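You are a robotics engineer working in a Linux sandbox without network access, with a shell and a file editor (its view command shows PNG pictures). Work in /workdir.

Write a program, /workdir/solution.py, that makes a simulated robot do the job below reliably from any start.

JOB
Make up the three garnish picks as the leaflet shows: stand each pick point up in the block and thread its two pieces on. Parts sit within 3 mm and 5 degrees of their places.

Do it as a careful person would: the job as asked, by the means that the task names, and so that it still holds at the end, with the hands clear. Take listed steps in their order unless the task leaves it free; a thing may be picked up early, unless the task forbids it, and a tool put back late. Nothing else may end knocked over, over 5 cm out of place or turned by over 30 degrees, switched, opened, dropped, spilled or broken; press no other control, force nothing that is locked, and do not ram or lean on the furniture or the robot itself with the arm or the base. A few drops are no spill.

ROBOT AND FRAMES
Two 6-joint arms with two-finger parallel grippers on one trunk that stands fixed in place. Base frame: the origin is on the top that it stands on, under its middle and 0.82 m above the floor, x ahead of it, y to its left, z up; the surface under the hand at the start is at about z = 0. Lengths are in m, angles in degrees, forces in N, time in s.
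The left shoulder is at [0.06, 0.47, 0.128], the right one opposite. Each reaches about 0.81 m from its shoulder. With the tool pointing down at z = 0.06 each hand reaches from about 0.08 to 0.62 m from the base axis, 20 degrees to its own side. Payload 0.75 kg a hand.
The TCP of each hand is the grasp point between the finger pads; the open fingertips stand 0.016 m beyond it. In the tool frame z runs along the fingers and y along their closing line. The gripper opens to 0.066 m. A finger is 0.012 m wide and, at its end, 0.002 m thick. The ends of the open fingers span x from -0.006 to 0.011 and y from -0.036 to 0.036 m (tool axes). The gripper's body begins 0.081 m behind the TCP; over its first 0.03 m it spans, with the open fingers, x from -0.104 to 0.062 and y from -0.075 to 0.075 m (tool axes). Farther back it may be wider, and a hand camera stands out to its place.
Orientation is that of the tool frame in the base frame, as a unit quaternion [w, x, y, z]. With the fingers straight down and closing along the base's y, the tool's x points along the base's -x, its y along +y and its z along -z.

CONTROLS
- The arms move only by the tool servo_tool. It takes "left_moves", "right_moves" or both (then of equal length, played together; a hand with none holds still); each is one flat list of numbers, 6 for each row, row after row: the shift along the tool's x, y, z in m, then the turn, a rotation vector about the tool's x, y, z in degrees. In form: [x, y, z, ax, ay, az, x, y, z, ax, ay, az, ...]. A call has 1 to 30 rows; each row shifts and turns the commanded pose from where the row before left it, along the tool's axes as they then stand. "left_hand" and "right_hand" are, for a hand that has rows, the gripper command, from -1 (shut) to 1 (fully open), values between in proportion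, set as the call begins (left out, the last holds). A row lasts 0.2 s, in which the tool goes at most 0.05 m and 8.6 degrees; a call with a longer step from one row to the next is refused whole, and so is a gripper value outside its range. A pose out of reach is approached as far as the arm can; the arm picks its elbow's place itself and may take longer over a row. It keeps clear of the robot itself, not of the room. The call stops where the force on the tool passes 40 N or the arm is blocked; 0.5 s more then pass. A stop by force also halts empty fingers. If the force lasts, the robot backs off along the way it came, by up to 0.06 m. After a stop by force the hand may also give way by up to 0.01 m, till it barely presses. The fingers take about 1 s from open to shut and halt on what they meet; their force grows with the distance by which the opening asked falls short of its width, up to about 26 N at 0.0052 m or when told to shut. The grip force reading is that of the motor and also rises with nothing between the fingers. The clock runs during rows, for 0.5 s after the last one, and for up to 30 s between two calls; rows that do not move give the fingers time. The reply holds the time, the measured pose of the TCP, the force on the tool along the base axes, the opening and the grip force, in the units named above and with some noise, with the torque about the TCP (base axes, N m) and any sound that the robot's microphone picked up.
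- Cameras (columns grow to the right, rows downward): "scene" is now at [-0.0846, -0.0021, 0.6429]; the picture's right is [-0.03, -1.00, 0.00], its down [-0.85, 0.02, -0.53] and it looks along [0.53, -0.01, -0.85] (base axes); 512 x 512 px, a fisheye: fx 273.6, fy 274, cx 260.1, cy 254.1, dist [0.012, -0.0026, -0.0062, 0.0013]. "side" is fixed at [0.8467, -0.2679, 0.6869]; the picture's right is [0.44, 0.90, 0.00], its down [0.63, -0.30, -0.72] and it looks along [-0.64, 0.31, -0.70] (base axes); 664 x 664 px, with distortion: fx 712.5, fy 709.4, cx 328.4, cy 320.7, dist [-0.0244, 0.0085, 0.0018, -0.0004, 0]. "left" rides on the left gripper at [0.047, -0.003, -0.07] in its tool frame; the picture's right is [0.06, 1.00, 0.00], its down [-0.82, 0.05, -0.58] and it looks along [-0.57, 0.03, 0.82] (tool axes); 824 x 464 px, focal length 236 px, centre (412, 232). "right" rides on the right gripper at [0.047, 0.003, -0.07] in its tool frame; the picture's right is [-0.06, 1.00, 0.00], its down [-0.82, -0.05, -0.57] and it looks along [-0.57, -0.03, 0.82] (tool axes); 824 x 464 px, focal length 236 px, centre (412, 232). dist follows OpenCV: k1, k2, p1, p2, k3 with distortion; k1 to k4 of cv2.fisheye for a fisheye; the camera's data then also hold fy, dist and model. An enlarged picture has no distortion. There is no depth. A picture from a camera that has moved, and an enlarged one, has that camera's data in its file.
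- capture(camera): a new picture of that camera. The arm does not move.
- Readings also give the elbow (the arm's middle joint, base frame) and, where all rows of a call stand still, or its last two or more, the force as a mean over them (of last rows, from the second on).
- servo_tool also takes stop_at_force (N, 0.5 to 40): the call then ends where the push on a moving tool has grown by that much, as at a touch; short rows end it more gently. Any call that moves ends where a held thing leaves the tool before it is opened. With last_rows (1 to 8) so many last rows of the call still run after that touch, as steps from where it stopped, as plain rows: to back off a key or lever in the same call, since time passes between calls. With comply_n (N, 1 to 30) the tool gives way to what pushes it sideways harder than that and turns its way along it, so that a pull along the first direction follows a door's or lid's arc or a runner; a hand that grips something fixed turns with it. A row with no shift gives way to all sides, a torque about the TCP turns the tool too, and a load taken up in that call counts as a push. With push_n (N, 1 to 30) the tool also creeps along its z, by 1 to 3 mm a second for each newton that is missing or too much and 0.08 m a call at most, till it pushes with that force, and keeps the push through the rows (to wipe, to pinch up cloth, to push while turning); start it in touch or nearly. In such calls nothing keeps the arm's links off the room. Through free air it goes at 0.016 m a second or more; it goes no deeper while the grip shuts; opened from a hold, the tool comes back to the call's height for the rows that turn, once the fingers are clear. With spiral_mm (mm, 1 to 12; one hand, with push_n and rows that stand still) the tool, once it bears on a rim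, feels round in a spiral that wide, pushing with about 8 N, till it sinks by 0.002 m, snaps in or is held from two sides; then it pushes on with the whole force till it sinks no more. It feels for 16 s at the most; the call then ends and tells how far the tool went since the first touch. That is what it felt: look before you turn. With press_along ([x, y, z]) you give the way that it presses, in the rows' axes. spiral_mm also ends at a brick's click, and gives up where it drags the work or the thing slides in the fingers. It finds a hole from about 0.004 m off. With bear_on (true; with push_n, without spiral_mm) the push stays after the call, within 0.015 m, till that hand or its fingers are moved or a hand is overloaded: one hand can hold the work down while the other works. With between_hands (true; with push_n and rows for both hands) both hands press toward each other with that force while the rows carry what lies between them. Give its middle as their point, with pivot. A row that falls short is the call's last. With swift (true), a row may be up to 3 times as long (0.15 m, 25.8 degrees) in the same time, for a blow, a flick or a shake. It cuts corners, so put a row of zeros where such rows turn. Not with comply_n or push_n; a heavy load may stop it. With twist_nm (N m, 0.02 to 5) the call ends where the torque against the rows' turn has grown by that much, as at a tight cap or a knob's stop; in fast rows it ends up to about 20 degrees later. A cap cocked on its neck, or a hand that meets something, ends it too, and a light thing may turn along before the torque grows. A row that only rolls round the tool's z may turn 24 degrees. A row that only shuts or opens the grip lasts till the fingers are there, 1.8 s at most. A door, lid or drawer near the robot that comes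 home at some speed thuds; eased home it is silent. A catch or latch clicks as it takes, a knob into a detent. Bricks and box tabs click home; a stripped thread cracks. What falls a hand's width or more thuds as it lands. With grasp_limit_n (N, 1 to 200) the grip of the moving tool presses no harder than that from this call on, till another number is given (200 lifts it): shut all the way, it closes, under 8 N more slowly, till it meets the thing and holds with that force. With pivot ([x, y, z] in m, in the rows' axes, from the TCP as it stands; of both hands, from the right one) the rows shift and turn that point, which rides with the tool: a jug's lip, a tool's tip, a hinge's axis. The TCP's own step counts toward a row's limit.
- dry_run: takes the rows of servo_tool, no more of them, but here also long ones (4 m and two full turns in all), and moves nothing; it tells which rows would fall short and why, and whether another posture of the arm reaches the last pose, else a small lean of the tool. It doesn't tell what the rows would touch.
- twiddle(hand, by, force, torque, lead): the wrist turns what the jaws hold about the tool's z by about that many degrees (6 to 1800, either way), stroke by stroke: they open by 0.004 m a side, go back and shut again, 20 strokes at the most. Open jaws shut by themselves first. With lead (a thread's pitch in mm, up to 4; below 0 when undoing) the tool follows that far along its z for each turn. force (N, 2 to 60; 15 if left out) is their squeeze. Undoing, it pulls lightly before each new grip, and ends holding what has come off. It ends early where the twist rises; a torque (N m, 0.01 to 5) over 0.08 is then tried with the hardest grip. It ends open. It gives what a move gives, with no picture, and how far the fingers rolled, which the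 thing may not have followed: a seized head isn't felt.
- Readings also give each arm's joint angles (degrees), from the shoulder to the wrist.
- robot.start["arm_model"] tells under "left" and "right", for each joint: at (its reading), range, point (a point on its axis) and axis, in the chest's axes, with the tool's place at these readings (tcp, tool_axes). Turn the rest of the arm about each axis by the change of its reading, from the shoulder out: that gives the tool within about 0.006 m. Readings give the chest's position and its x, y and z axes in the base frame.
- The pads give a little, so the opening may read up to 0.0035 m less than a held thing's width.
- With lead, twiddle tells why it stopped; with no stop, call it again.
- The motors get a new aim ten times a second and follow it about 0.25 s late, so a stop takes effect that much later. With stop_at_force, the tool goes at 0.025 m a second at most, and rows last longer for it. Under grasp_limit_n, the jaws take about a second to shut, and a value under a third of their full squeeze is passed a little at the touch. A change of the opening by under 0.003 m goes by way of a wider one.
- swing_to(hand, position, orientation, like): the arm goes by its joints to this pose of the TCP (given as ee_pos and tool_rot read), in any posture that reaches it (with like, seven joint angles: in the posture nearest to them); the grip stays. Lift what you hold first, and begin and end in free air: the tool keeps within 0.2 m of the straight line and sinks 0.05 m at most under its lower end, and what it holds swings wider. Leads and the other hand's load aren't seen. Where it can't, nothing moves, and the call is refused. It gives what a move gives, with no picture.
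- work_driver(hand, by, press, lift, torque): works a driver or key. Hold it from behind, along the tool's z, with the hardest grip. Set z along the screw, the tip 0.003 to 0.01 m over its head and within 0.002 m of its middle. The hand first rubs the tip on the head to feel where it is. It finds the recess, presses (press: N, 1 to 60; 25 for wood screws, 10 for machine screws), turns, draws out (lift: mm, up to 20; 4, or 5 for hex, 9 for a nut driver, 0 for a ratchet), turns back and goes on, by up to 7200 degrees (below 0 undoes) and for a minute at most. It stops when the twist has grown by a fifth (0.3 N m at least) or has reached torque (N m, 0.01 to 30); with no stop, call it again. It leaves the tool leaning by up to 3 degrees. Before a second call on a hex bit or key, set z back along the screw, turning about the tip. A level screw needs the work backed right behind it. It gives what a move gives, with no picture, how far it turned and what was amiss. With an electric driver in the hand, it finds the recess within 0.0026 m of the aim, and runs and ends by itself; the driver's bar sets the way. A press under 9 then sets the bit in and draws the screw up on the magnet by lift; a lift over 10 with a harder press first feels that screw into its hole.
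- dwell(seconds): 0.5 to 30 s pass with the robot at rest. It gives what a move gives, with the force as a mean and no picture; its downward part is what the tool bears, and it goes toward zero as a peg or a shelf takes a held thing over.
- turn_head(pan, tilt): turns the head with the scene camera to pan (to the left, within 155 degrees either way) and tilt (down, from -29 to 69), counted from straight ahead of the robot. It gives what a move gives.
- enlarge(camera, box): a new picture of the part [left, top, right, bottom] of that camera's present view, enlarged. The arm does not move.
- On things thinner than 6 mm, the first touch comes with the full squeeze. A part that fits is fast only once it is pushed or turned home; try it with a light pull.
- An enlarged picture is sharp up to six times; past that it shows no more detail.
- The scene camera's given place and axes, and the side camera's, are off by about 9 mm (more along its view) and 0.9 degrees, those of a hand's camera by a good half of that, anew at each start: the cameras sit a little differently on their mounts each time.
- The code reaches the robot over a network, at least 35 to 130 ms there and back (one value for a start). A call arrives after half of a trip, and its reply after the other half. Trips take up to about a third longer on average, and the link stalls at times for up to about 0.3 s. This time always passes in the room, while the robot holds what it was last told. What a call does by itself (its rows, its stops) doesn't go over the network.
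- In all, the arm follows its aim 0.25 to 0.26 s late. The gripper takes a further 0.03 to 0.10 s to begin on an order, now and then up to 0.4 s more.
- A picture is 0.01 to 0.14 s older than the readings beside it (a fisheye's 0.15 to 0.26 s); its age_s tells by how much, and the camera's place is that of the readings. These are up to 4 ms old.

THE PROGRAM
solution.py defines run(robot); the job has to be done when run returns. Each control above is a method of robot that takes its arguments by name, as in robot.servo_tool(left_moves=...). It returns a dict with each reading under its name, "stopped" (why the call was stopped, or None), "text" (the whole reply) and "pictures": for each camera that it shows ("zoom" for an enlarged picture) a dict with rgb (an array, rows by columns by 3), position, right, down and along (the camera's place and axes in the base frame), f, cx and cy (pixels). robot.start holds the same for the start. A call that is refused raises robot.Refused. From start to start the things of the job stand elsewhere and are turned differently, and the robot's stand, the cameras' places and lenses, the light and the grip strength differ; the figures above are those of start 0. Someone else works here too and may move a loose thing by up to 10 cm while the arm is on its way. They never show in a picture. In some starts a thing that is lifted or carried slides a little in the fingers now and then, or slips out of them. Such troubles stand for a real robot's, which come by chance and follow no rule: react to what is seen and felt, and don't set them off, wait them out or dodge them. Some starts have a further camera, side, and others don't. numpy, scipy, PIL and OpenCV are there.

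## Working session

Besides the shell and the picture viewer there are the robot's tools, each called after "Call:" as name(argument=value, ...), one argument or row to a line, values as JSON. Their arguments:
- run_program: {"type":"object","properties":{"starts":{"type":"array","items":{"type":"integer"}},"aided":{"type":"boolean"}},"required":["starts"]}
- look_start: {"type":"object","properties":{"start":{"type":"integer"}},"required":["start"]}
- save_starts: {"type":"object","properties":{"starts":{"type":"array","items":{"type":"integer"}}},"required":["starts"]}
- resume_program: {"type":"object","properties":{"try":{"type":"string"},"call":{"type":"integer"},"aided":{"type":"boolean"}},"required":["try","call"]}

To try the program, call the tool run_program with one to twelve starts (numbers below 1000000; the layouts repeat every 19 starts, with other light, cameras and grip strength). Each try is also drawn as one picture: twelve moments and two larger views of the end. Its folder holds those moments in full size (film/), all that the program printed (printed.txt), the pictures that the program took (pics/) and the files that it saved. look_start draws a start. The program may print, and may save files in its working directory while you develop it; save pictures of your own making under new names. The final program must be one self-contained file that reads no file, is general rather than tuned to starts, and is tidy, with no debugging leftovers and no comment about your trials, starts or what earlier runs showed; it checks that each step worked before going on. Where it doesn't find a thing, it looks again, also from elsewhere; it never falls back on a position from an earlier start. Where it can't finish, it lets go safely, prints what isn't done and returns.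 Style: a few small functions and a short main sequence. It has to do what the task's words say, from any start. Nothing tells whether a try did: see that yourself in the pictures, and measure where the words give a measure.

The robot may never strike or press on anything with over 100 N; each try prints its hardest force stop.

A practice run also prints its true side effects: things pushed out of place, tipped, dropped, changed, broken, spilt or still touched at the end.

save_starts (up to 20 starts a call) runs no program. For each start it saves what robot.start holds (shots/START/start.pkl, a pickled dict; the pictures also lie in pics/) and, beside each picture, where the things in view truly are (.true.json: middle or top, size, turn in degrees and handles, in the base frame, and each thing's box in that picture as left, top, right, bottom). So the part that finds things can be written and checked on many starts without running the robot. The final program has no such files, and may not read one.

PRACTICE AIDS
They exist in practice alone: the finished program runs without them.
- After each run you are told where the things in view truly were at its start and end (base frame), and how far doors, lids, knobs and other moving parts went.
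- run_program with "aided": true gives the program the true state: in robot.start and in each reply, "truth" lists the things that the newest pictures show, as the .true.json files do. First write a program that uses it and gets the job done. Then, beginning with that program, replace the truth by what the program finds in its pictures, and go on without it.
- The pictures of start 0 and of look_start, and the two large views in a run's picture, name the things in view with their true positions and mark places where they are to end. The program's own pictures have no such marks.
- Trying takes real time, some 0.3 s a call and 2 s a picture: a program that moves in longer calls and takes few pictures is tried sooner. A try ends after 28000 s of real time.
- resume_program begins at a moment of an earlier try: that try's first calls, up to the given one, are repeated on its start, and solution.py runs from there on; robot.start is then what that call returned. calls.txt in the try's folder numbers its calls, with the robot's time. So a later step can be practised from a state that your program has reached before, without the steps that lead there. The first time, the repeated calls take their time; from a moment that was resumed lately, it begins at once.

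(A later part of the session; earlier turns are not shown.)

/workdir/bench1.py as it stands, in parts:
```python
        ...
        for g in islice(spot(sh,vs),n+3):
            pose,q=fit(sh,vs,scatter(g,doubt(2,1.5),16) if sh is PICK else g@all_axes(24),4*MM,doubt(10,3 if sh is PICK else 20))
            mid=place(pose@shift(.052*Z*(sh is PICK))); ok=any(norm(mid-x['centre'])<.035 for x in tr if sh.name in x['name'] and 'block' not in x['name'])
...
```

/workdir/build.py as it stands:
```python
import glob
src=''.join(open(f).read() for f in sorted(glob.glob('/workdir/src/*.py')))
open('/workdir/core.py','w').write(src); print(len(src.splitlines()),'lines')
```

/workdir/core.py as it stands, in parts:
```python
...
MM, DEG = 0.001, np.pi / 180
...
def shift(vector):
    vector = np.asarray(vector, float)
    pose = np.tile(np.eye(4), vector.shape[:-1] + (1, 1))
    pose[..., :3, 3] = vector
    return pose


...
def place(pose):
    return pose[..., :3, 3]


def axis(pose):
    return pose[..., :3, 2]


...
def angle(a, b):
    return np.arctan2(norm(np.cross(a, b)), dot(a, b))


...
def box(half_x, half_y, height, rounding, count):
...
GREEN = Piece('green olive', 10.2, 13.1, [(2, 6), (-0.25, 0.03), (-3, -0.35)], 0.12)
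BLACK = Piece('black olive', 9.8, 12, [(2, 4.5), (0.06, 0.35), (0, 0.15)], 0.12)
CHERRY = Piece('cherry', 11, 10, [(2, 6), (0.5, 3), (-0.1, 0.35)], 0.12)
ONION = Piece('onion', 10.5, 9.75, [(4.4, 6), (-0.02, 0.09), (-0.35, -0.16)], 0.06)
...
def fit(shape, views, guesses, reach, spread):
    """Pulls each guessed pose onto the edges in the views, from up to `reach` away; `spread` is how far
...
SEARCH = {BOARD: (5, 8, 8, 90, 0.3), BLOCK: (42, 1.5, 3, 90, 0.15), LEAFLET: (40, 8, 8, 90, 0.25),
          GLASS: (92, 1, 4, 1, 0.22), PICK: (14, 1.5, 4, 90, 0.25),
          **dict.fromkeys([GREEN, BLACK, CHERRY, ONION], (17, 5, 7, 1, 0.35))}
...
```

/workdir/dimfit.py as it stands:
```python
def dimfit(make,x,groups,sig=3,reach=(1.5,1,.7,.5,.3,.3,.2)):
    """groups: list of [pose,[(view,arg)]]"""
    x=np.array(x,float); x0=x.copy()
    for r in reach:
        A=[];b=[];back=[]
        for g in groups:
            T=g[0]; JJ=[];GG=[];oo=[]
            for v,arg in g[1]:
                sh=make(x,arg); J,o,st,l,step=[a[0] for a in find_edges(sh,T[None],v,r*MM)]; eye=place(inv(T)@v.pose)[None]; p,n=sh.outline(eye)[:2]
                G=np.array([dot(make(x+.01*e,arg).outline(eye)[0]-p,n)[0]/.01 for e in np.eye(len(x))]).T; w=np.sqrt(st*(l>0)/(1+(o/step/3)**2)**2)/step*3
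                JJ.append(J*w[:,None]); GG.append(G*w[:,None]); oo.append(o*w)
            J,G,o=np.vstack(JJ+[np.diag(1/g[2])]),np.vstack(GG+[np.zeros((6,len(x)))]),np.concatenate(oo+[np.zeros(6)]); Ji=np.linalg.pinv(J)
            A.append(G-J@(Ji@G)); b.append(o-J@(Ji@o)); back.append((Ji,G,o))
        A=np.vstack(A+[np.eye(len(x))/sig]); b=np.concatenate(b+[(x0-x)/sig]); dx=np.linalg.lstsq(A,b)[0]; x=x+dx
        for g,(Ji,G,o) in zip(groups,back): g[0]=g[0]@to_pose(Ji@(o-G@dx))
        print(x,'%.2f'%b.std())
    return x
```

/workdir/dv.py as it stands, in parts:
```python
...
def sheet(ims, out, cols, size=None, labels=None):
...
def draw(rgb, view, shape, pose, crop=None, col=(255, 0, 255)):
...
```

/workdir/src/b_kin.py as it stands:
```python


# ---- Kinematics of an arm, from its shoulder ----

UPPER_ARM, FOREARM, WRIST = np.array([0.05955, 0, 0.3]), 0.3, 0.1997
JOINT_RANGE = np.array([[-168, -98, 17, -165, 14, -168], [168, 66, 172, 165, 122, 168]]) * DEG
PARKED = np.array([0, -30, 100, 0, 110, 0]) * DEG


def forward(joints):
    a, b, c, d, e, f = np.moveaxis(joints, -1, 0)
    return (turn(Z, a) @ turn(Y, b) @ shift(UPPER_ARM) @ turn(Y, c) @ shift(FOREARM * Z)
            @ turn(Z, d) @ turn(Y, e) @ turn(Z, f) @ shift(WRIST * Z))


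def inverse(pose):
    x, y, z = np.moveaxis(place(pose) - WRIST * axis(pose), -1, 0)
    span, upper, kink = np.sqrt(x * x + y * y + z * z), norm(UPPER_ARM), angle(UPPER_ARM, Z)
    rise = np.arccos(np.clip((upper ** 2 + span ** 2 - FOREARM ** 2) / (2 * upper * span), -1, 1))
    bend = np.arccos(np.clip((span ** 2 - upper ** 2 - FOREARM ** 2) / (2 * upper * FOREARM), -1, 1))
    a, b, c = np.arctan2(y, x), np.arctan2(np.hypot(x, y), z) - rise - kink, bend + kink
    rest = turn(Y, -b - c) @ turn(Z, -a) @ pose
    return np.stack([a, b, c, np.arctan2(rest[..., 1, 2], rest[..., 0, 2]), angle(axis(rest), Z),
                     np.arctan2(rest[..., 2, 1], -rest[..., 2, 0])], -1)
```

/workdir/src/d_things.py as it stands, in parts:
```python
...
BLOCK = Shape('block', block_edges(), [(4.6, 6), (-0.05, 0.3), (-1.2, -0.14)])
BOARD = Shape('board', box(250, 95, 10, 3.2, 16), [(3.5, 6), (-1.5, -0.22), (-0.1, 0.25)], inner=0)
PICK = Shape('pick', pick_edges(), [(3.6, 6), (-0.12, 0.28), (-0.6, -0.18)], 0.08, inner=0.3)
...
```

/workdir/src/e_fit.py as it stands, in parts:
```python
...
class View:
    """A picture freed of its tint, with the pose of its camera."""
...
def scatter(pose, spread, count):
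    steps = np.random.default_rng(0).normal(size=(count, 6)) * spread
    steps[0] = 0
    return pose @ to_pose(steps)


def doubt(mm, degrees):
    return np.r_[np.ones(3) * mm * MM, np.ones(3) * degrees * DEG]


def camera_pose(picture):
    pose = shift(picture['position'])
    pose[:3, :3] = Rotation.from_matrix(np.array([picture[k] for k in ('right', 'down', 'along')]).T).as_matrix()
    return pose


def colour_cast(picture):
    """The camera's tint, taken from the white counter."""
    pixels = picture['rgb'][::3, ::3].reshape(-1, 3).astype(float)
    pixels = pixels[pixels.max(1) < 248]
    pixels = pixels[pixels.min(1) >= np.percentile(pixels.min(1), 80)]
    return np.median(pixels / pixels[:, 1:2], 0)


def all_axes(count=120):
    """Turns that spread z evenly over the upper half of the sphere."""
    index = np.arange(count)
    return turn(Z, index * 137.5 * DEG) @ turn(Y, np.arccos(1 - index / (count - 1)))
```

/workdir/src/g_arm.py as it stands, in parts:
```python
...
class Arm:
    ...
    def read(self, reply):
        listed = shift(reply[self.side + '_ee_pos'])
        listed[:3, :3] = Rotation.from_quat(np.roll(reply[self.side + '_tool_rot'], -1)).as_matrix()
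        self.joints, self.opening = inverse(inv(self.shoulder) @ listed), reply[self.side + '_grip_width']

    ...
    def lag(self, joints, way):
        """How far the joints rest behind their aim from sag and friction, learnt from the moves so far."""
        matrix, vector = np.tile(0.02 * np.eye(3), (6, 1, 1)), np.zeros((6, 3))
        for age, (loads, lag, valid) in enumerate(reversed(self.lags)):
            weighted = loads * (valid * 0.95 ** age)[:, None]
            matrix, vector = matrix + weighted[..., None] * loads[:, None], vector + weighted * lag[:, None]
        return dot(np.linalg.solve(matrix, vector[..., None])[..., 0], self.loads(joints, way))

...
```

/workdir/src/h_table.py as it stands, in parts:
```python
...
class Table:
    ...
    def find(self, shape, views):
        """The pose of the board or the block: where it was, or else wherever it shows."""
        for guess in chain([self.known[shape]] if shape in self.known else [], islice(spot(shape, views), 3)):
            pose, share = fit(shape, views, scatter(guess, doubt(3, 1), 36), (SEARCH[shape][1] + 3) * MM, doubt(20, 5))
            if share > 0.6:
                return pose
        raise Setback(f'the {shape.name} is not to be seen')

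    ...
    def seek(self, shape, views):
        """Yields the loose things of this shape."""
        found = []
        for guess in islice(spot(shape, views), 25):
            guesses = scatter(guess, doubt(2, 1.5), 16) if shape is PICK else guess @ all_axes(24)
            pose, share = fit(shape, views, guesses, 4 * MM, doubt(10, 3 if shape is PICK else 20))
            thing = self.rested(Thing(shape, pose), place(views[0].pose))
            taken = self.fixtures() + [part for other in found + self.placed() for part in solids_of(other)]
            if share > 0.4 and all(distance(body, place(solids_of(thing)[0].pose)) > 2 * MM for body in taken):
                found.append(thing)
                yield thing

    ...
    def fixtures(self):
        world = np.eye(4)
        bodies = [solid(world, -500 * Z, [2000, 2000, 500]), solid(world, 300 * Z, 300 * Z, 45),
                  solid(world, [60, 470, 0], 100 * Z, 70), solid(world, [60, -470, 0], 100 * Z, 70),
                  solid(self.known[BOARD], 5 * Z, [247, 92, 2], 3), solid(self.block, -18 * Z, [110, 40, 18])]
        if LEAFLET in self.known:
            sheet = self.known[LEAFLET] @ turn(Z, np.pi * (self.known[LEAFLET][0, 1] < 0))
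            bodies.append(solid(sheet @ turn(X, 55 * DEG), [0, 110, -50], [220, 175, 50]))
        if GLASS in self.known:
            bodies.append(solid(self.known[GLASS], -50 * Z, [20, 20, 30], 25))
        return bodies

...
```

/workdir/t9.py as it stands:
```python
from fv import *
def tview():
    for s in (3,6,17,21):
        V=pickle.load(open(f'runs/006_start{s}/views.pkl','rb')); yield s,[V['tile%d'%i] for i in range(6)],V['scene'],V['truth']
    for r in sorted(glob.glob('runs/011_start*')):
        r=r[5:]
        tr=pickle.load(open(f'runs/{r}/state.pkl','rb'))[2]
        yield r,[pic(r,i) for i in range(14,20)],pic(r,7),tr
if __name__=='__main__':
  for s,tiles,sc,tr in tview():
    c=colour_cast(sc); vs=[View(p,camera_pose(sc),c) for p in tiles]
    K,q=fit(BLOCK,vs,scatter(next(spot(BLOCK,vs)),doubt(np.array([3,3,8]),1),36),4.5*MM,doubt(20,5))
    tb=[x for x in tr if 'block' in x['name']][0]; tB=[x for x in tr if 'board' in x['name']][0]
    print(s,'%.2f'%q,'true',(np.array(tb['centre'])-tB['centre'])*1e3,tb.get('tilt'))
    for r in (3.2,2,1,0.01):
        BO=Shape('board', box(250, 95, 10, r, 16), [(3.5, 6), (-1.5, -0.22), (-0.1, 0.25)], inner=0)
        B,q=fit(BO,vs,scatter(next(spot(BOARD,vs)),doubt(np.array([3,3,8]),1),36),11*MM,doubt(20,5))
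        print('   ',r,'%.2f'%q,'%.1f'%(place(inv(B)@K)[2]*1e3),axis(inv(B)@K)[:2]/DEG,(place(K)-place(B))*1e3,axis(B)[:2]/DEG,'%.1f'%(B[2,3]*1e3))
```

```bash
cd /workdir && sed -i "s/; tB=\[x for x in tr if 'board' in x\['name'\]\]\[0\]//; s/(np.array(tb\['centre'\])-tB\['centre'\])/np.array(tb['centre'])/" t9.py && python t9.py
```

```text
3 0.80 true [259.  41.  27.] 1
    3.2 0.74 43.9 [0.2  0.22] [-30.83  21.72  43.37] [-0.52  0.76] 9.3
    2 0.75 44.8 [0.2  0.57] [-31.44  21.72  44.44] [-0.18  0.76] 8.2
    1 0.75 45.5 [0.21 0.86] [-31.95  21.73  45.32] [0.11 0.75] 7.3
    0.01 0.74 46.2 [0.21 1.14] [-32.45  21.74  46.19] [0.39 0.75] 6.4
6 0.90 true [229.  61.  27.] 1
    3.2 0.83 43.2 [0.13 0.39] [-52.31  34.94  43.3 ] [-0.14 -0.36] -18.7
    2 0.84 44.0 [0.14 0.73] [-52.89  34.94  44.41] [ 0.19 -0.37] -19.9
    1 0.84 44.6 [0.14 1.01] [-53.35  34.91  45.31] [ 0.48 -0.37] -20.8
    0.01 0.84 45.2 [0.14 1.31] [-53.82  34.88  46.2 ] [ 0.78 -0.37] -21.6
17 0.83 true [310.  38.  28.] 0
    3.2 0.94 44.4 [-0.01 -0.66] [20.65  0.34 44.65] [-0.63  0.23] -11.5
    2 0.94 45.6 [ 0.   -0.31] [20.03  0.34 45.74] [-0.28  0.22] -12.6
    1 0.94 46.6 [ 0.02 -0.02] [19.52  0.34 46.63] [0.01 0.21] -13.5
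    0.01 0.93 47.6 [0.03 0.28] [19.01  0.34 47.51] [0.31 0.2 ] -14.4
21 0.86 true [317.  29.  28.] 0
    3.2 0.94 44.5 [-0.01 -0.63] [19.93  0.38 45.06] [-1.58 -0.04] 11.8
    2 0.94 45.7 [-0.   -0.28] [19.29  0.36 46.12] [-1.24 -0.05] 10.7
    1 0.94 46.7 [0. 0.] [18.76  0.34 46.99] [-0.95 -0.05] 9.8
    0.01 0.93 47.6 [0.02 0.3 ] [18.24  0.34 47.84] [-0.65 -0.06] 9.0
011_start0 0.92 true [310.  20.  28.] 0
    3.2 0.92 44.3 [ 0.08 -0.65] [20.31 -0.84 44.7 ] [-1.18 -0.66] 0.2
    2 0.92 45.5 [ 0.06 -0.31] [19.71 -0.87 45.76] [-0.83 -0.65] -0.9
    1 0.92 46.5 [ 0.05 -0.02] [19.2  -0.9  46.64] [-0.54 -0.65] -1.8
    0.01 0.91 47.4 [0.04 0.28] [18.71 -0.92 47.49] [-0.25 -0.64] -2.6
011_start1 0.85 true [155. 141.  23.] 8
    3.2 0.76 41.3 [-0.84  8.  ] [-140.75  108.33   38.39] [-0.88  0.38] -9.7
    2 0.76 41.5 [-0.79  8.31] [-141.35  108.38   39.5 ] [-0.56  0.33] -10.8
    1 0.76 41.7 [-0.73  8.56] [-141.84  108.45   40.42] [-0.31  0.27] -11.7
    0.01 0.75 41.8 [-0.69  8.84] [-142.35  108.49   41.33] [-0.03  0.23] -12.7
011_start12 0.91 true [ 272. -282.   18.] 0
    3.2 0.91 35.4 [ 0.12 -0.62] [ -41.07 -294.9    35.94] [-1.82  0.36] 17.3
    2 0.91 36.2 [ 0.12 -0.27] [ -41.75 -294.88   36.98] [-1.47  0.35] 16.3
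    1 0.91 37.0 [0.12 0.02] [ -42.31 -294.86   37.84] [-1.18  0.33] 15.4
    0.01 0.90 37.7 [0.12 0.32] [ -42.87 -294.84   38.7 ] [-0.88  0.32] 14.6
011_start2 0.94 true [317.  29.  28.] 0
    3.2 0.91 44.5 [ 0.01 -0.56] [21.06 -0.67 44.56] [-0.16 -1.17] -0.4
    2 0.91 45.7 [ 0.02 -0.21] [20.44 -0.7  45.62] [ 0.19 -1.18] -1.5
    1 0.90 46.7 [0.03 0.08] [19.92 -0.73 46.52] [ 0.48 -1.18] -2.4
    0.01 0.89 47.7 [0.05 0.37] [19.41 -0.74 47.39] [ 0.77 -1.19] -3.2
```

```bash
cd /workdir && python - <<'E'
import re
def sub(f,a,b):
    s=open('src/'+f).read(); assert a in s,(f,a); open('src/'+f,'w').write(s.replace(a,b))
sub('d_things.py','box(250, 95, 10, 3.2, 16)','box(250, 95, 10, 1, 16)')
sub('h_table.py','''            pose, share = fit(shape, views, scatter(guess, doubt(3, 1), 36), (SEARCH[shape][1] + 3) * MM, doubt(20, 5))
            if share > 0.6:''','''            guesses = scatter(guess, doubt([3, 3, 7], 1), 48)
            pose, share = fit(shape, views, guesses, (SEARCH[shape][1] + 3) * MM, doubt(20, 5))
            if share > 0.5:''')
sub('h_table.py','doubt(10, 3 if shape is PICK else 20))','doubt(2, 3 if shape is PICK else 20))')
sub('h_table.py','[0, 110, -50], [220, 175, 50]','[0, 110, -150], [220, 175, 150]')
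sub('h_table.py','if share > 0.4 and','if share > 0.25 and')
sub('g_arm.py','np.tile(0.02 * np.eye(3), (6, 1, 1)), np.zeros((6, 3))','np.tile(np.diag([0.02, 0.02, 1]), (6, 1, 1)), np.outer(FRICTION, Z)')
sub('b_kin.py','PARKED =','FRICTION = np.array([0.25, 0.55, 0.35, 0.1, 0.1, 0.2]) * DEG\nPARKED =')
E
cat > sub.py <<'E'
def sub(f,a,b):
    import glob
    f=glob.glob('/workdir/src/'+f+'*')[0] if '.' not in f else f
    s=open(f).read(); assert s.count(a)==1,(f,a,s.count(a)); open(f,'w').write(s.replace(a,b))
E
sed -i 's/doubt(10,3 if/doubt(2,3 if/' bench1.py; python build.py; python bench1.py
```

```text
761 lines
3 [0.96 1.   1.  ] block over board 45.6 [0.2  0.85] 2.7s
   pick 0.83* 0.78* 0.78* 0.83* 0.79* 0.78*;   green olive 0.72* 0.61* 0.63L 0.25L 0.31L;   black olive 0.53* 0.63L 0.61L 0.25L;   cherry 0.71* 0.66* 0.23L 0.40L 0.27L;   onion 0.50* 0.45 0.46 0.31L;
6 [1.03 1.   0.97] block over board 44.6 [0.14 1.01] 2.7s
   pick 0.70* 0.73* 0.69* 0.66* 0.70* 0.67*;   green olive 0.53* 0.58* 0.54L 0.31L 0.30L;   black olive 0.53* 0.51L 0.55L 0.18L;   cherry 0.55* 0.44* 0.36L 0.26L 0.34L;   onion 0.45* 0.41 0.39 0.42;
17 [1.04 1.   0.97] block over board 46.6 [ 0.02 -0.01] 2.7s
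   pick 0.73* 0.72* 0.72* 0.72* 0.66* 0.75*;   green olive 0.59* 0.49* 0.26L 0.51L 0.34L;   black olive 0.47* 0.65L 0.62L 0.29L;   cherry 0.61* 0.47* 0.25L 0.35L 0.28L;   onion 0.47* 0.40 0.38 0.41;
21 [1.04 1.   0.98] block over board 46.7 [0.01 0.  ] 2.5s
   pick 0.75* 0.77* 0.75* 0.77* 0.76* 0.76*;   green olive 0.51* 0.69* 0.28L 0.30L 0.34L;   black olive 0.30* 0.27L 0.29L 0.27;   cherry 0.80* 0.63* 0.25L 0.27L 0.28L;   onion 0.54* 0.43 0.39 0.39;
011_start0 [1.05 1.   1.  ] block over board 46.5 [ 0.05 -0.01] 2.4s
   pick 0.74* 0.72* 0.75* 0.75* 0.44 0.76*;   green olive 0.58* 0.66* 0.34L 0.29L 0.32L;   black olive 0.57* 0.29L 0.31L 0.31;   cherry 0.62* 0.58* 0.28L 0.26L 0.28L;   onion 0.68* 0.36 0.24L 0.39;
011_start1 [1.02 1.   1.03] block over board 41.7 [-0.73  8.56] 2.4s
   pick 0.77* 0.79* 0.76* 0.73* 0.76* 0.49*;   green olive 0.64* 0.56* 0.57L 0.23L 0.29L;   black olive 0.23* 0.64L 0.28L 0.32L;   cherry 0.54* 0.55* 0.23L 0.36L 0.29L;   onion 0.47* 0.46 0.42 0.36;
011_start12 [1.02 1.   0.98] block over board 37.0 [0.12 0.02] 2.4s
   pick 0.76* 0.81* 0.79* 0.81* 0.79* 0.78*;   green olive 0.49* 0.70* 0.30L 0.32L 0.30L;   black olive 0.54* 0.24L 0.19L 0.26;   cherry 0.73* 0.55* 0.27L 0.25L 0.27L;   onion 0.66* 0.41 0.42 0.42;
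011_start2 [1.05 1.   0.91] block over board 46.7 [0.03 0.08] 2.7s
   pick 0.75* 0.63* 0.70* 0.75* 0.71* 0.66*;   green olive 0.68* 0.47* 0.30L 0.25L 0.33L;   black olive 0.40* 0.18L 0.26 0.16;   cherry 0.72* 0.50* 0.25L 0.42L 0.26L;   onion 0.47* 0.37 0.34 0.36;
```

View /workdir/v/m.png

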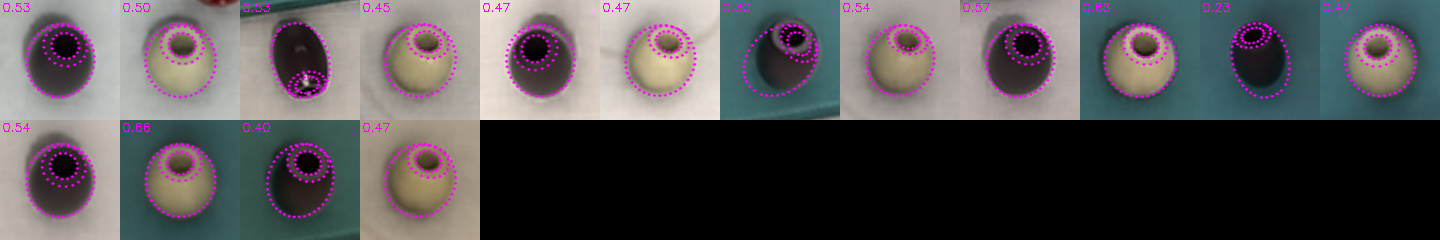

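```bash
cd /workdir && cat > t10.py <<'E'
from fv import *
import dimfit as D
for k in dir(core):
    if not k.startswith('_'): setattr(D,k,getattr(core,k))
for s in (3,6):
    V=pickle.load(open(f'runs/006_start{s}/views.pkl','rb')); print(list(V)); 
    if s==3:
        for t in V['truth']: print(t)
        print({k:v for k,v in V['sz1'].items() if k!='rgb'} if 'sz1' in V else '')
E
python t10.py; cat t2.py | head -50
```

```text
['left_park', 'right_park', 'scene', 'truth', 'tile0', 'tile1', 'tile2', 'tile3', 'tile4', 'tile5', 'sz2', 'hw2_0', 'hz2_0', 'hand2', 'hw2_1', 'hz2_1', 'sz3', 'hw3_0', 'hz3_0', 'hand3', 'hw3_1', 'hz3_1', 'sz5', 'hw5_0', 'hz5_0', 'hand5', 'hw5_1', 'hz5_1', 'sz6', 'hw6_0', 'hz6_0', 'hand6', 'hw6_1', 'hz6_1', 'sz8', 'hw8_0', 'hz8_0', 'hand8', 'hw8_1', 'hz8_1', 'sz9', 'hw9_0', 'hz9_0', 'hand9', 'hw9_1', 'hz9_1', 'side1', 'fine', 'side2', 'g', 'gpose']
{'name': 'pick block', 'centre': [0.259, 0.041, 0.027], 'size': [0.22, 0.08, 0.036], 'yaw': -7.0, 'tilt': 1, 'foot_top_z': [0.007, 0.046]}
{'name': 'bamboo pick', 'centre': [0.287, 0.166, 0.016], 'size': [0.012, 0.012, 0.104], 'yaw': -90.0, 'tilt': 90, 'foot_top_z': [0.01, 0.022]}
{'name': 'green olive', 'centre': [0.208, -0.059, 0.023], 'size': [0.02, 0.02, 0.026], 'yaw': -162.0, 'tilt': 0, 'foot_top_z': [0.01, 0.036]}
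{'name': 'black olive', 'centre': [0.14, -0.144, 0.012], 'size': [0.02, 0.02, 0.024], 'yaw': -169.0, 'tilt': 0, 'foot_top_z': [0.0, 0.024]}
{'name': 'bamboo pick', 'centre': [0.287, 0.208, 0.016], 'size': [0.012, 0.012, 0.104], 'yaw': -90.0, 'tilt': 90, 'foot_top_z': [0.01, 0.022]}
{'name': 'pitted cherry', 'centre': [0.31, -0.09, 0.02], 'size': [0.022, 0.022, 0.02], 'yaw': -167.0, 'tilt': 0, 'foot_top_z': [0.01, 0.03]}
{'name': 'pitted cherry', 'centre': [0.177, -0.117, 0.01], 'size': [0.022, 0.022, 0.02], 'yaw': -94.0, 'tilt': 90, 'foot_top_z': [-0.004, 0.025]}
{'name': 'bamboo pick', 'centre': [0.287, 0.25, 0.016], 'size': [0.012, 0.012, 0.104], 'yaw': -90.0, 'tilt': 90, 'foot_top_z': [0.01, 0.022]}
{'name': 'pearl onion', 'centre': [0.151, -0.1, 0.01], 'size': [0.021, 0.021, 0.02], 'yaw': 1.0, 'tilt': 0, 'foot_top_z': [0.0, 0.02]}
{'name': 'green olive', 'centre': [0.165, -0.218, 0.013], 'size': [0.02, 0.02, 0.026], 'yaw': -108.0, 'tilt': 0, 'foot_top_z': [0.0, 0.026]}
{'name': 'tumbler', 'centre': [0.245, -0.49, 0.046], 'size': [0.08, 0.078, 0.092], 'yaw': -90.0, 'tilt': 0, 'foot_top_z': [0.0, 0.092]}
{'name': 'shot glass', 'centre': [0.235, 0.63, 0.03], 'size': [0.05, 0.049, 0.06], 'yaw': -90.0, 'tilt': 0, 'foot_top_z': [0.0, 0.06]}
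{'name': 'coaster', 'centre': [0.26, -0.61, 0.003], 'size': [0.1, 0.1, 0.006], 'yaw': -90.0, 'tilt': 0, 'foot_top_z': [0.0, 0.006]}
{'name': 'shot glass', 'centre': [0.235, 0.71, 0.03], 'size': [0.05, 0.049, 0.06], 'yaw': -90.0, 'tilt': 0, 'foot_top_z': [0.0, 0.06]}
{'name': 'soda button', 'centre': [0.065, -0.74, 0.041], 'handles': [[0.065, -0.74, 0.046]], 'moves': 'slides', 'axis': [0.0, 0.0, -1.0], 'now': -0.0, 'shut_open': [0.0, 0.004]}
{'name': 'coaster', 'centre': [0.25, -0.74, 0.003], 'size': [0.1, 0.1, 0.006], 'yaw': -70.0, 'tilt': 0, 'foot_top_z': [0.0, 0.006]}

['left_park', 'right_park', 'scene', 'truth', 'tile0', 'tile1', 'tile2', 'tile3', 'tile4', 'tile5', 'sz2', 'hw2_0', 'hz2_0', 'hand2', 'hw2_1', 'hz2_1', 'sz3', 'hw3_0', 'hz3_0', 'hand3', 'hw3_1', 'hz3_1', 'sz5', 'hw5_0', 'hz5_0', 'hand5', 'hw5_1', 'hz5_1', 'sz6', 'hw6_0', 'hz6_0', 'hand6', 'hw6_1', 'hz6_1', 'sz8', 'hw8_0', 'hz8_0', 'hand8', 'hw8_1', 'hz8_1', 'sz9', 'hw9_0', 'hz9_0', 'hand9', 'hw9_1', 'hz9_1', 'side1', 'fine', 'side2', 'g', 'gpose']
from dv import *
for f in ('a_geo','c_shape','e_fit'): exec(open(f'src/{f}.py').read())
P={'green olive':Piece('g',10,13,6.3,4,[(2,6),(-.25,.08),(-3,-.3)],.15),'black olive':Piece('b',10,12,6.3,4,[(2,4.3),(-.1,.25),(-.05,.25)],.15),
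 'pitted cherry':Piece('c',11,10,6.5,4,[(2,6),(.45,3),(-.2,.4)],.15),'pearl onion':Piece('o',10.5,10,6.5,4,[(4,6),(-.08,.1),(-.45,-.13)],.08)}
ims=[];lab=[];R=[]
for s in (3,6,17,21):
    V=pickle.load(open(f'runs/006_start{s}/views.pkl','rb'))
    cs={'scene':colour_cast(V['scene'])}
    for h in('left','right'): cs[h]=colour_cast(V[h+'_park'])
    for i,t in enumerate(V['truth']):
        if t['name'] not in P: continue
        sh=P[t['name']]
        for k in ('sz%d'%i,'hz%d_0'%i,'hz%d_1'%i):
            if k not in V: continue
            v=View(V[k],camera_pose(V[k]),cs['scene' if k[0]=='s' else V['hand%d'%i]]); t0=time.time()
            T,q=fit(sh,[v],scatter(shift(t['centre']),doubt(9,30),150),.008,doubt(10,20))
            T,q=fit(sh,[v],shift(place(T))@all_axes(),.003,doubt(10,15))
            ims.append(draw(V[k]['rgb'],v,sh,T,160)); lab.append('%d %s %.2f t%d/%d'%(s,k,q,angle(axis(T),Z)/DEG,t['tilt'])); R.append((s,k,t,T,q))
print(time.time()-t0); pickle.dump(R,open('v/R.pkl','wb'))
sheet(ims,'v/m.png',9,labels=lab)
```

```bash
cd /workdir && cat > t10.py <<'E'
from fv import *
R=pickle.load(open('v/R.pkl','rb')); N={'green olive':GREEN,'black olive':BLACK,'pitted cherry':CHERRY,'pearl onion':ONION}
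VV={s:pickle.load(open(f'runs/006_start{s}/views.pkl','rb')) for s in (3,6,17,21)}
ims=[];lab=[];errs=[]
for s,k,t,T,q in R:
    V=VV[s]; i=V['truth'].index(t); sh=N[t['name']]
    if k[-2:]=='_1': continue
    c=colour_cast(V['scene'] if k[0]=='s' else V[V['hand%d'%i]+'_park']); v=View(V[k],camera_pose(V[k]),c)
    T,q=fit(sh,[v],shift(place(T))@all_axes(60),4*MM,doubt(6,20))
    ims.append(draw(V[k]['rgb'],v,sh,T,200)); lab.append('%d %s %.2f t%d/%d'%(s,k,q,angle(axis(T),Z)/DEG,t['tilt']))
sheet(ims,'v/m.png',8,labels=lab)
E
python t10.py
```

```text
(no output)
```

View /workdir/v/m.png

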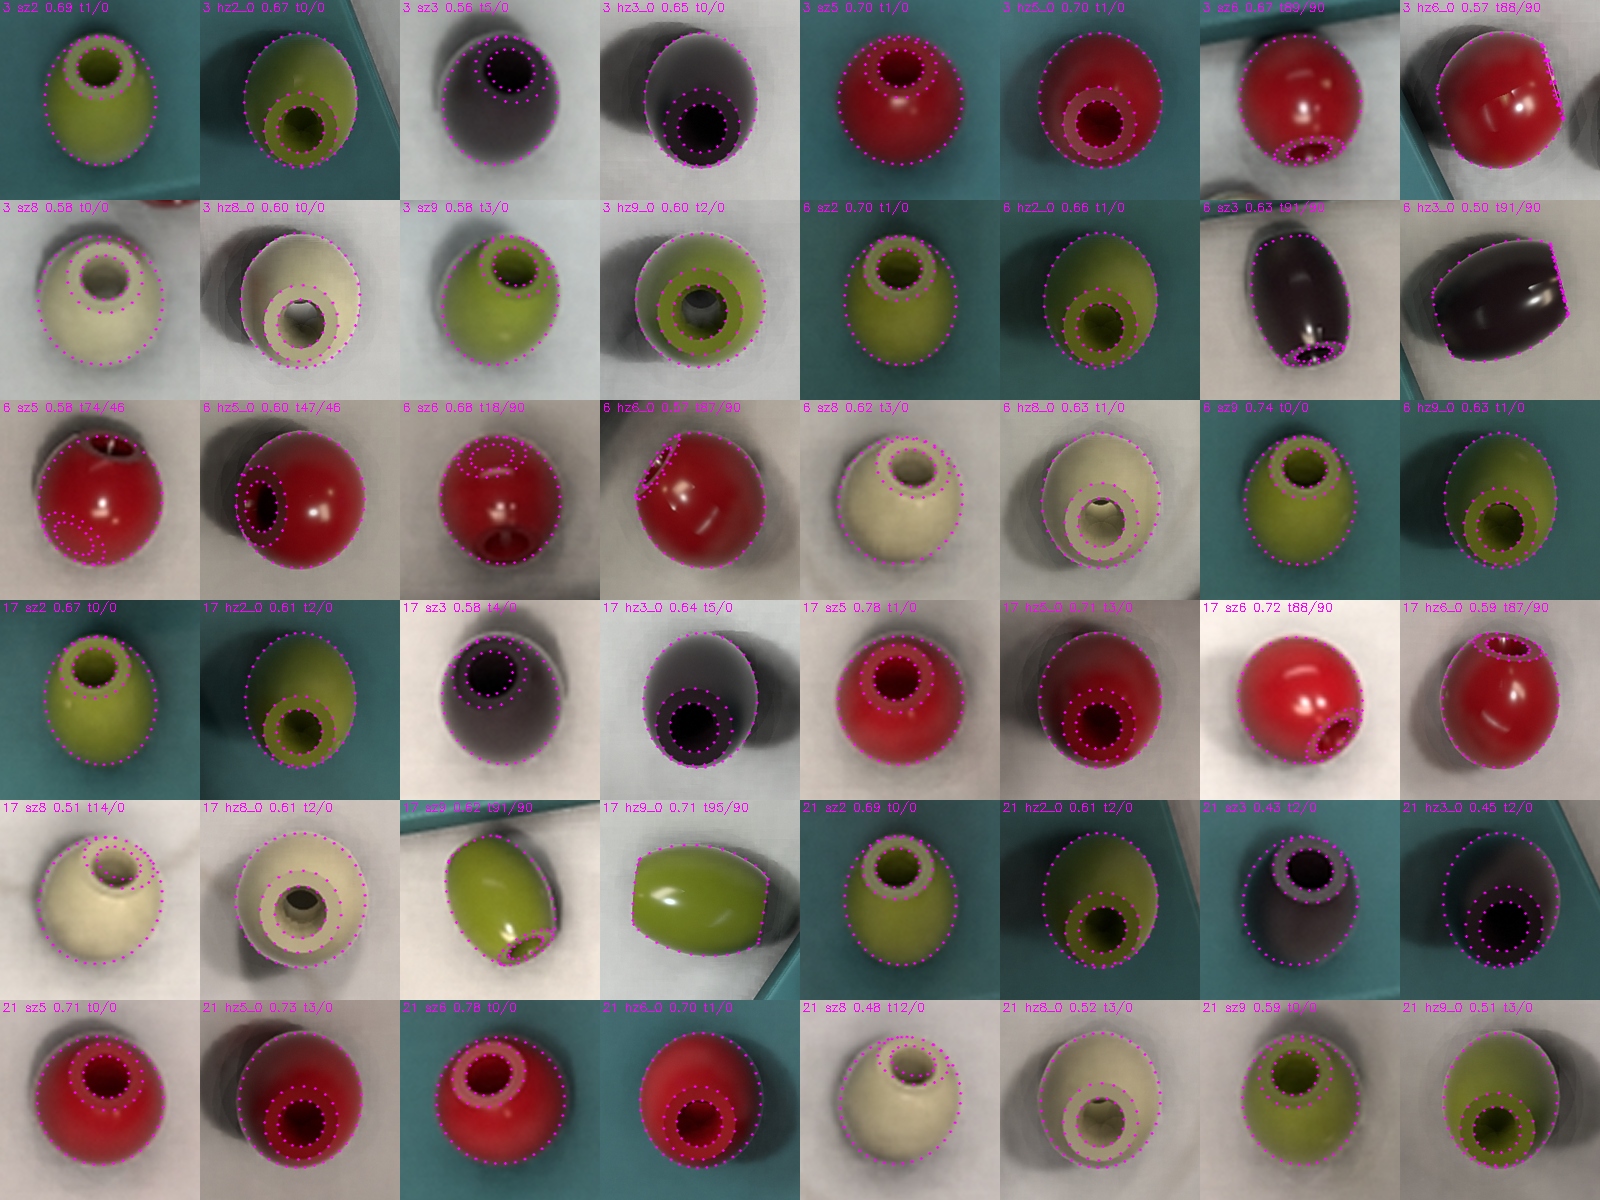

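Call:
run_program(
  starts=[0,1,2,12],
  aided=true,
)

```text
start 0: the program ran to its end; ended at 154 s after 64 calls; force stops 0; side effects: none; picture: runs/012_start0/film.png
truly, at the start (base frame, m): pick block middle [0.31, 0.02, 0.028], turned -90.0 degrees; bamboo pick middle [0.287, 0.166, 0.016], turned -90.0 degrees; green olive middle [0.181, 0.0, 0.013], turned -146.0 degrees; black olive middle [0.167, -0.18, 0.012], turned 93.0 degrees; bamboo pick middle [0.287, 0.208, 0.016], turned -90.0 degrees; pitted cherry middle [0.316, -0.279, 0.01], turned 8.0 degrees; pitted cherry middle [0.153, 0.059, 0.01], turned 21.0 degrees; bamboo pick middle [0.287, 0.25, 0.016], turned -90.0 degrees; pearl onion middle [0.218, -0.187, 0.02], turned 152.0 degrees; green olive middle [0.165, 0.155, 0.009], turned -41.0 degrees; teal garnish board middle [0.29, 0.02, 0.005], turned -90.0 degrees; garnish leaflet middle [0.65, -0.08, 0.133], turned -97.0 degrees; top tool unit drawer middle [0.18, -0.022, -0.128], slid to 0.0 (shut 0.0, open 0.475)
truly, at the end (base frame, m): pick block middle [0.31, 0.02, 0.028], turned -90.0 degrees; bamboo pick middle [0.287, 0.166, 0.016], turned -90.0 degrees; green olive middle [0.181, 0.0, 0.013], turned -146.0 degrees; black olive middle [0.167, -0.18, 0.012], turned 93.0 degrees; bamboo pick middle [0.287, 0.208, 0.016], turned -90.0 degrees; pitted cherry middle [0.316, -0.279, 0.01], turned 8.0 degrees; pitted cherry middle [0.153, 0.059, 0.01], turned 21.0 degrees; bamboo pick middle [0.287, 0.25, 0.016], turned -90.0 degrees; pearl onion middle [0.218, -0.187, 0.02], turned 152.0 degrees; green olive middle [0.165, 0.155, 0.009], turned -41.0 degrees; tumbler middle [0.245, -0.49, 0.046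], turned -90.0 degrees; shot glass middle [0.235, 0.63, 0.03], turned -90.0 degrees; coaster middle [0.26, -0.61, 0.003], turned -90.0 degrees; shot glass middle [0.235, 0.71, 0.03], turned -90.0 degrees; coaster middle [0.25, -0.74, 0.003], turned -70.0 degrees; soda button middle [0.065, -0.74, 0.041], slid to -0.0 (shut 0.0, open 0.004)
truly, parts that move: top tool unit drawer slides from 0 (shut) to 475 (open) mm: 0 at the start, 0 to 0 on the way, 0 at the end; soda button slides from 0 (shut) to 4 (open) mm: -0 at the start, -0 to -0 on the way, -0 at the end

start 1: the program ran to its end; ended at 148 s after 64 calls; force stops 0; side effects: none; picture: runs/012_start1/film.png
truly, at the start (base frame, m): pick block middle [0.155, 0.141, 0.023], turned 94.0 degrees; bamboo pick middle [0.294, 0.179, 0.016], turned -91.0 degrees; green olive middle [0.326, -0.081, 0.023], turned -59.0 degrees; black olive middle [0.311, 0.012, 0.022], turned 75.0 degrees; bamboo pick middle [0.294, 0.221, 0.016], turned -91.0 degrees; pitted cherry middle [0.299, 0.13, 0.02], turned -50.0 degrees; pitted cherry middle [0.317, -0.228, 0.011], turned -22.0 degrees; bamboo pick middle [0.295, 0.263, 0.016], turned -91.0 degrees; pearl onion middle [0.245, 0.059, 0.02], turned 157.0 degrees; green olive middle [0.203, -0.053, 0.023], turned 127.0 degrees; teal garnish board middle [0.294, 0.033, 0.005], turned -91.0 degrees; garnish leaflet middle [0.616, 0.035, 0.133], turned -71.0 degrees; top tool unit drawer middle [0.18, -0.022, -0.128], slid to 0.0 (shut 0.0, open 0.475); shot glass middle [0.235, 0.63, 0.03], turned -90.0 degrees
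truly, at the end (base frame, m): pick block middle [0.155, 0.141, 0.023], turned 94.0 degrees; bamboo pick middle [0.294, 0.179, 0.016], turned -91.0 degrees; green olive middle [0.326, -0.081, 0.023], turned -59.0 degrees; black olive middle [0.311, 0.012, 0.022], turned 75.0 degrees; bamboo pick middle [0.294, 0.221, 0.016], turned -91.0 degrees; pitted cherry middle [0.299, 0.13, 0.02], turned -50.0 degrees; pitted cherry middle [0.317, -0.228, 0.011], turned -22.0 degrees; bamboo pick middle [0.295, 0.263, 0.016], turned -91.0 degrees; pearl onion middle [0.245, 0.059, 0.02], turned 157.0 degrees; green olive middle [0.203, -0.053, 0.023], turned 127.0 degrees; tumbler middle [0.245, -0.49, 0.046], turned -90.0 degrees; shot glass middle [0.235, 0.63, 0.03], turned -90.0 degrees; coaster middle [0.26, -0.61, 0.003], turned -90.0 degrees; shot glass middle [0.235, 0.71, 0.03], turned -90.0 degrees; coaster middle [0.25, -0.74, 0.003], turned -70.0 degrees; soda button middle [0.065, -0.74, 0.041], slid to -0.0 (shut 0.0, open 0.004)
truly, parts that move: top tool unit drawer slides from 0 (shut) to 475 (open) mm: 0 at the start, 0 to 0 on the way, 0 at the end; soda button slides from 0 (shut) to 4 (open) mm: -0 at the start, -0 to -0 on the way, -0 at the end; second tool unit drawer slides from 0 (shut) to 475 (open) mm: 0 at the start, 0 to 0 on the way, 0 at the end

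start 2: the program ran to its end; ended at 154 s after 65 calls; force stops 0; side effects: none; picture: runs/012_start2/film.png
truly, at the start (base frame, m): pick block middle [0.317, 0.029, 0.028], turned -89.0 degrees; bamboo pick middle [0.292, 0.174, 0.016], turned -89.0 degrees; green olive middle [0.22, -0.032, 0.023], turned 20.0 degrees; black olive middle [0.22, -0.169, 0.022], turned -69.0 degrees; bamboo pick middle [0.291, 0.216, 0.016], turned -89.0 degrees; pitted cherry middle [0.148, -0.139, 0.01], turned -15.0 degrees; pitted cherry middle [0.226, 0.114, 0.02], turned 60.0 degrees; bamboo pick middle [0.29, 0.258, 0.016], turned -89.0 degrees; pearl onion middle [0.31, -0.258, 0.01], turned -145.0 degrees; green olive middle [0.148, 0.009, 0.013], turned 91.0 degrees; teal garnish board middle [0.297, 0.028, 0.005], turned -89.0 degrees; garnish leaflet middle [0.613, 0.048, 0.133], turned -108.0 degrees; top tool unit drawer middle [0.18, -0.022, -0.128], slid to 0.0 (shut 0.0, open 0.475); tumbler middle [0.245, -0.49, 0.046], turned -90.0 degrees
truly, at the end (base frame, m): pick block middle [0.317, 0.029, 0.028], turned -89.0 degrees; bamboo pick middle [0.292, 0.174, 0.016], turned -89.0 degrees; green olive middle [0.22, -0.032, 0.023], turned 20.0 degrees; black olive middle [0.22, -0.169, 0.022], turned -69.0 degrees; bamboo pick middle [0.291, 0.216, 0.016], turned -89.0 degrees; pitted cherry middle [0.148, -0.139, 0.01], turned -15.0 degrees; pitted cherry middle [0.226, 0.114, 0.02], turned 60.0 degrees; bamboo pick middle [0.29, 0.258, 0.016], turned -89.0 degrees; pearl onion middle [0.31, -0.258, 0.01], turned -145.0 degrees; green olive middle [0.148, 0.009, 0.013], turned 91.0 degrees; tumbler middle [0.245, -0.49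, 0.046], turned -90.0 degrees; shot glass middle [0.235, 0.63, 0.03], turned -90.0 degrees; coaster middle [0.26, -0.61, 0.003], turned -90.0 degrees; shot glass middle [0.235, 0.71, 0.03], turned -90.0 degrees; coaster middle [0.25, -0.74, 0.003], turned -70.0 degrees; soda button middle [0.065, -0.74, 0.041], slid to -0.0 (shut 0.0, open 0.004)
truly, parts that move: top tool unit drawer slides from 0 (shut) to 475 (open) mm: 0 at the start, 0 to 0 on the way, 0 at the end; soda button slides from 0 (shut) to 4 (open) mm: -0 at the start, -0 to -0 on the way, -0 at the end; second tool unit drawer slides from 0 (shut) to 475 (open) mm: 0 at the start, 0 to 0 on the way, 0 at the end

start 12: the program ran to its end; ended at 141 s after 64 calls; force stops 0; side effects: none; picture: runs/012_start12/film.png
truly, at the start (base frame, m): pick block middle [0.272, -0.282, 0.018], turned -6.0 degrees; bamboo pick middle [0.316, 0.161, 0.016], turned -92.0 degrees; green olive middle [0.246, -0.112, 0.023], turned 163.0 degrees; black olive middle [0.136, -0.108, 0.012], turned -161.0 degrees; bamboo pick middle [0.318, 0.203, 0.016], turned -92.0 degrees; pitted cherry middle [0.147, 0.154, 0.01], turned -90.0 degrees; pitted cherry middle [0.267, 0.108, 0.02], turned 46.0 degrees; bamboo pick middle [0.32, 0.245, 0.016], turned -92.0 degrees; pearl onion middle [0.262, -0.063, 0.02], turned 98.0 degrees; green olive middle [0.151, -0.032, 0.013], turned -95.0 degrees; teal garnish board middle [0.313, 0.013, 0.005], turned -92.0 degrees; garnish leaflet middle [0.602, -0.075, 0.133], turned -100.0 degrees; top tool unit drawer middle [0.18, -0.022, -0.128], slid to 0.0 (shut 0.0, open 0.475); tumbler middle [0.245, -0.49, 0.046], turned -90.0 degrees
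truly, at the end (base frame, m): pick block middle [0.272, -0.282, 0.018], turned -6.0 degrees; bamboo pick middle [0.316, 0.161, 0.016], turned -92.0 degrees; green olive middle [0.246, -0.112, 0.023], turned 163.0 degrees; black olive middle [0.136, -0.108, 0.012], turned -161.0 degrees; bamboo pick middle [0.318, 0.203, 0.016], turned -92.0 degrees; pitted cherry middle [0.147, 0.154, 0.01], turned -90.0 degrees; pitted cherry middle [0.267, 0.108, 0.02], turned 46.0 degrees; bamboo pick middle [0.32, 0.245, 0.016], turned -92.0 degrees; pearl onion middle [0.262, -0.063, 0.02], turned 98.0 degrees; green olive middle [0.151, -0.032, 0.013], turned -95.0 degrees; tumbler middle [0.245, -0.49, 0.046], turned -90.0 degrees; shot glass middle [0.235, 0.63, 0.03], turned -90.0 degrees; coaster middle [0.26, -0.61, 0.003], turned -90.0 degrees; shot glass middle [0.235, 0.71, 0.03], turned -90.0 degrees; coaster middle [0.25, -0.74, 0.003], turned -70.0 degrees; soda button middle [0.065, -0.74, 0.041], slid to -0.0 (shut 0.0, open 0.004)
truly, parts that move: top tool unit drawer slides from 0 (shut) to 475 (open) mm: 0 at the start, 0 to 0 on the way, 0 at the end; soda button slides from 0 (shut) to 4 (open) mm: -0 at the start, -0 to -0 on the way, -0 at the end
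```

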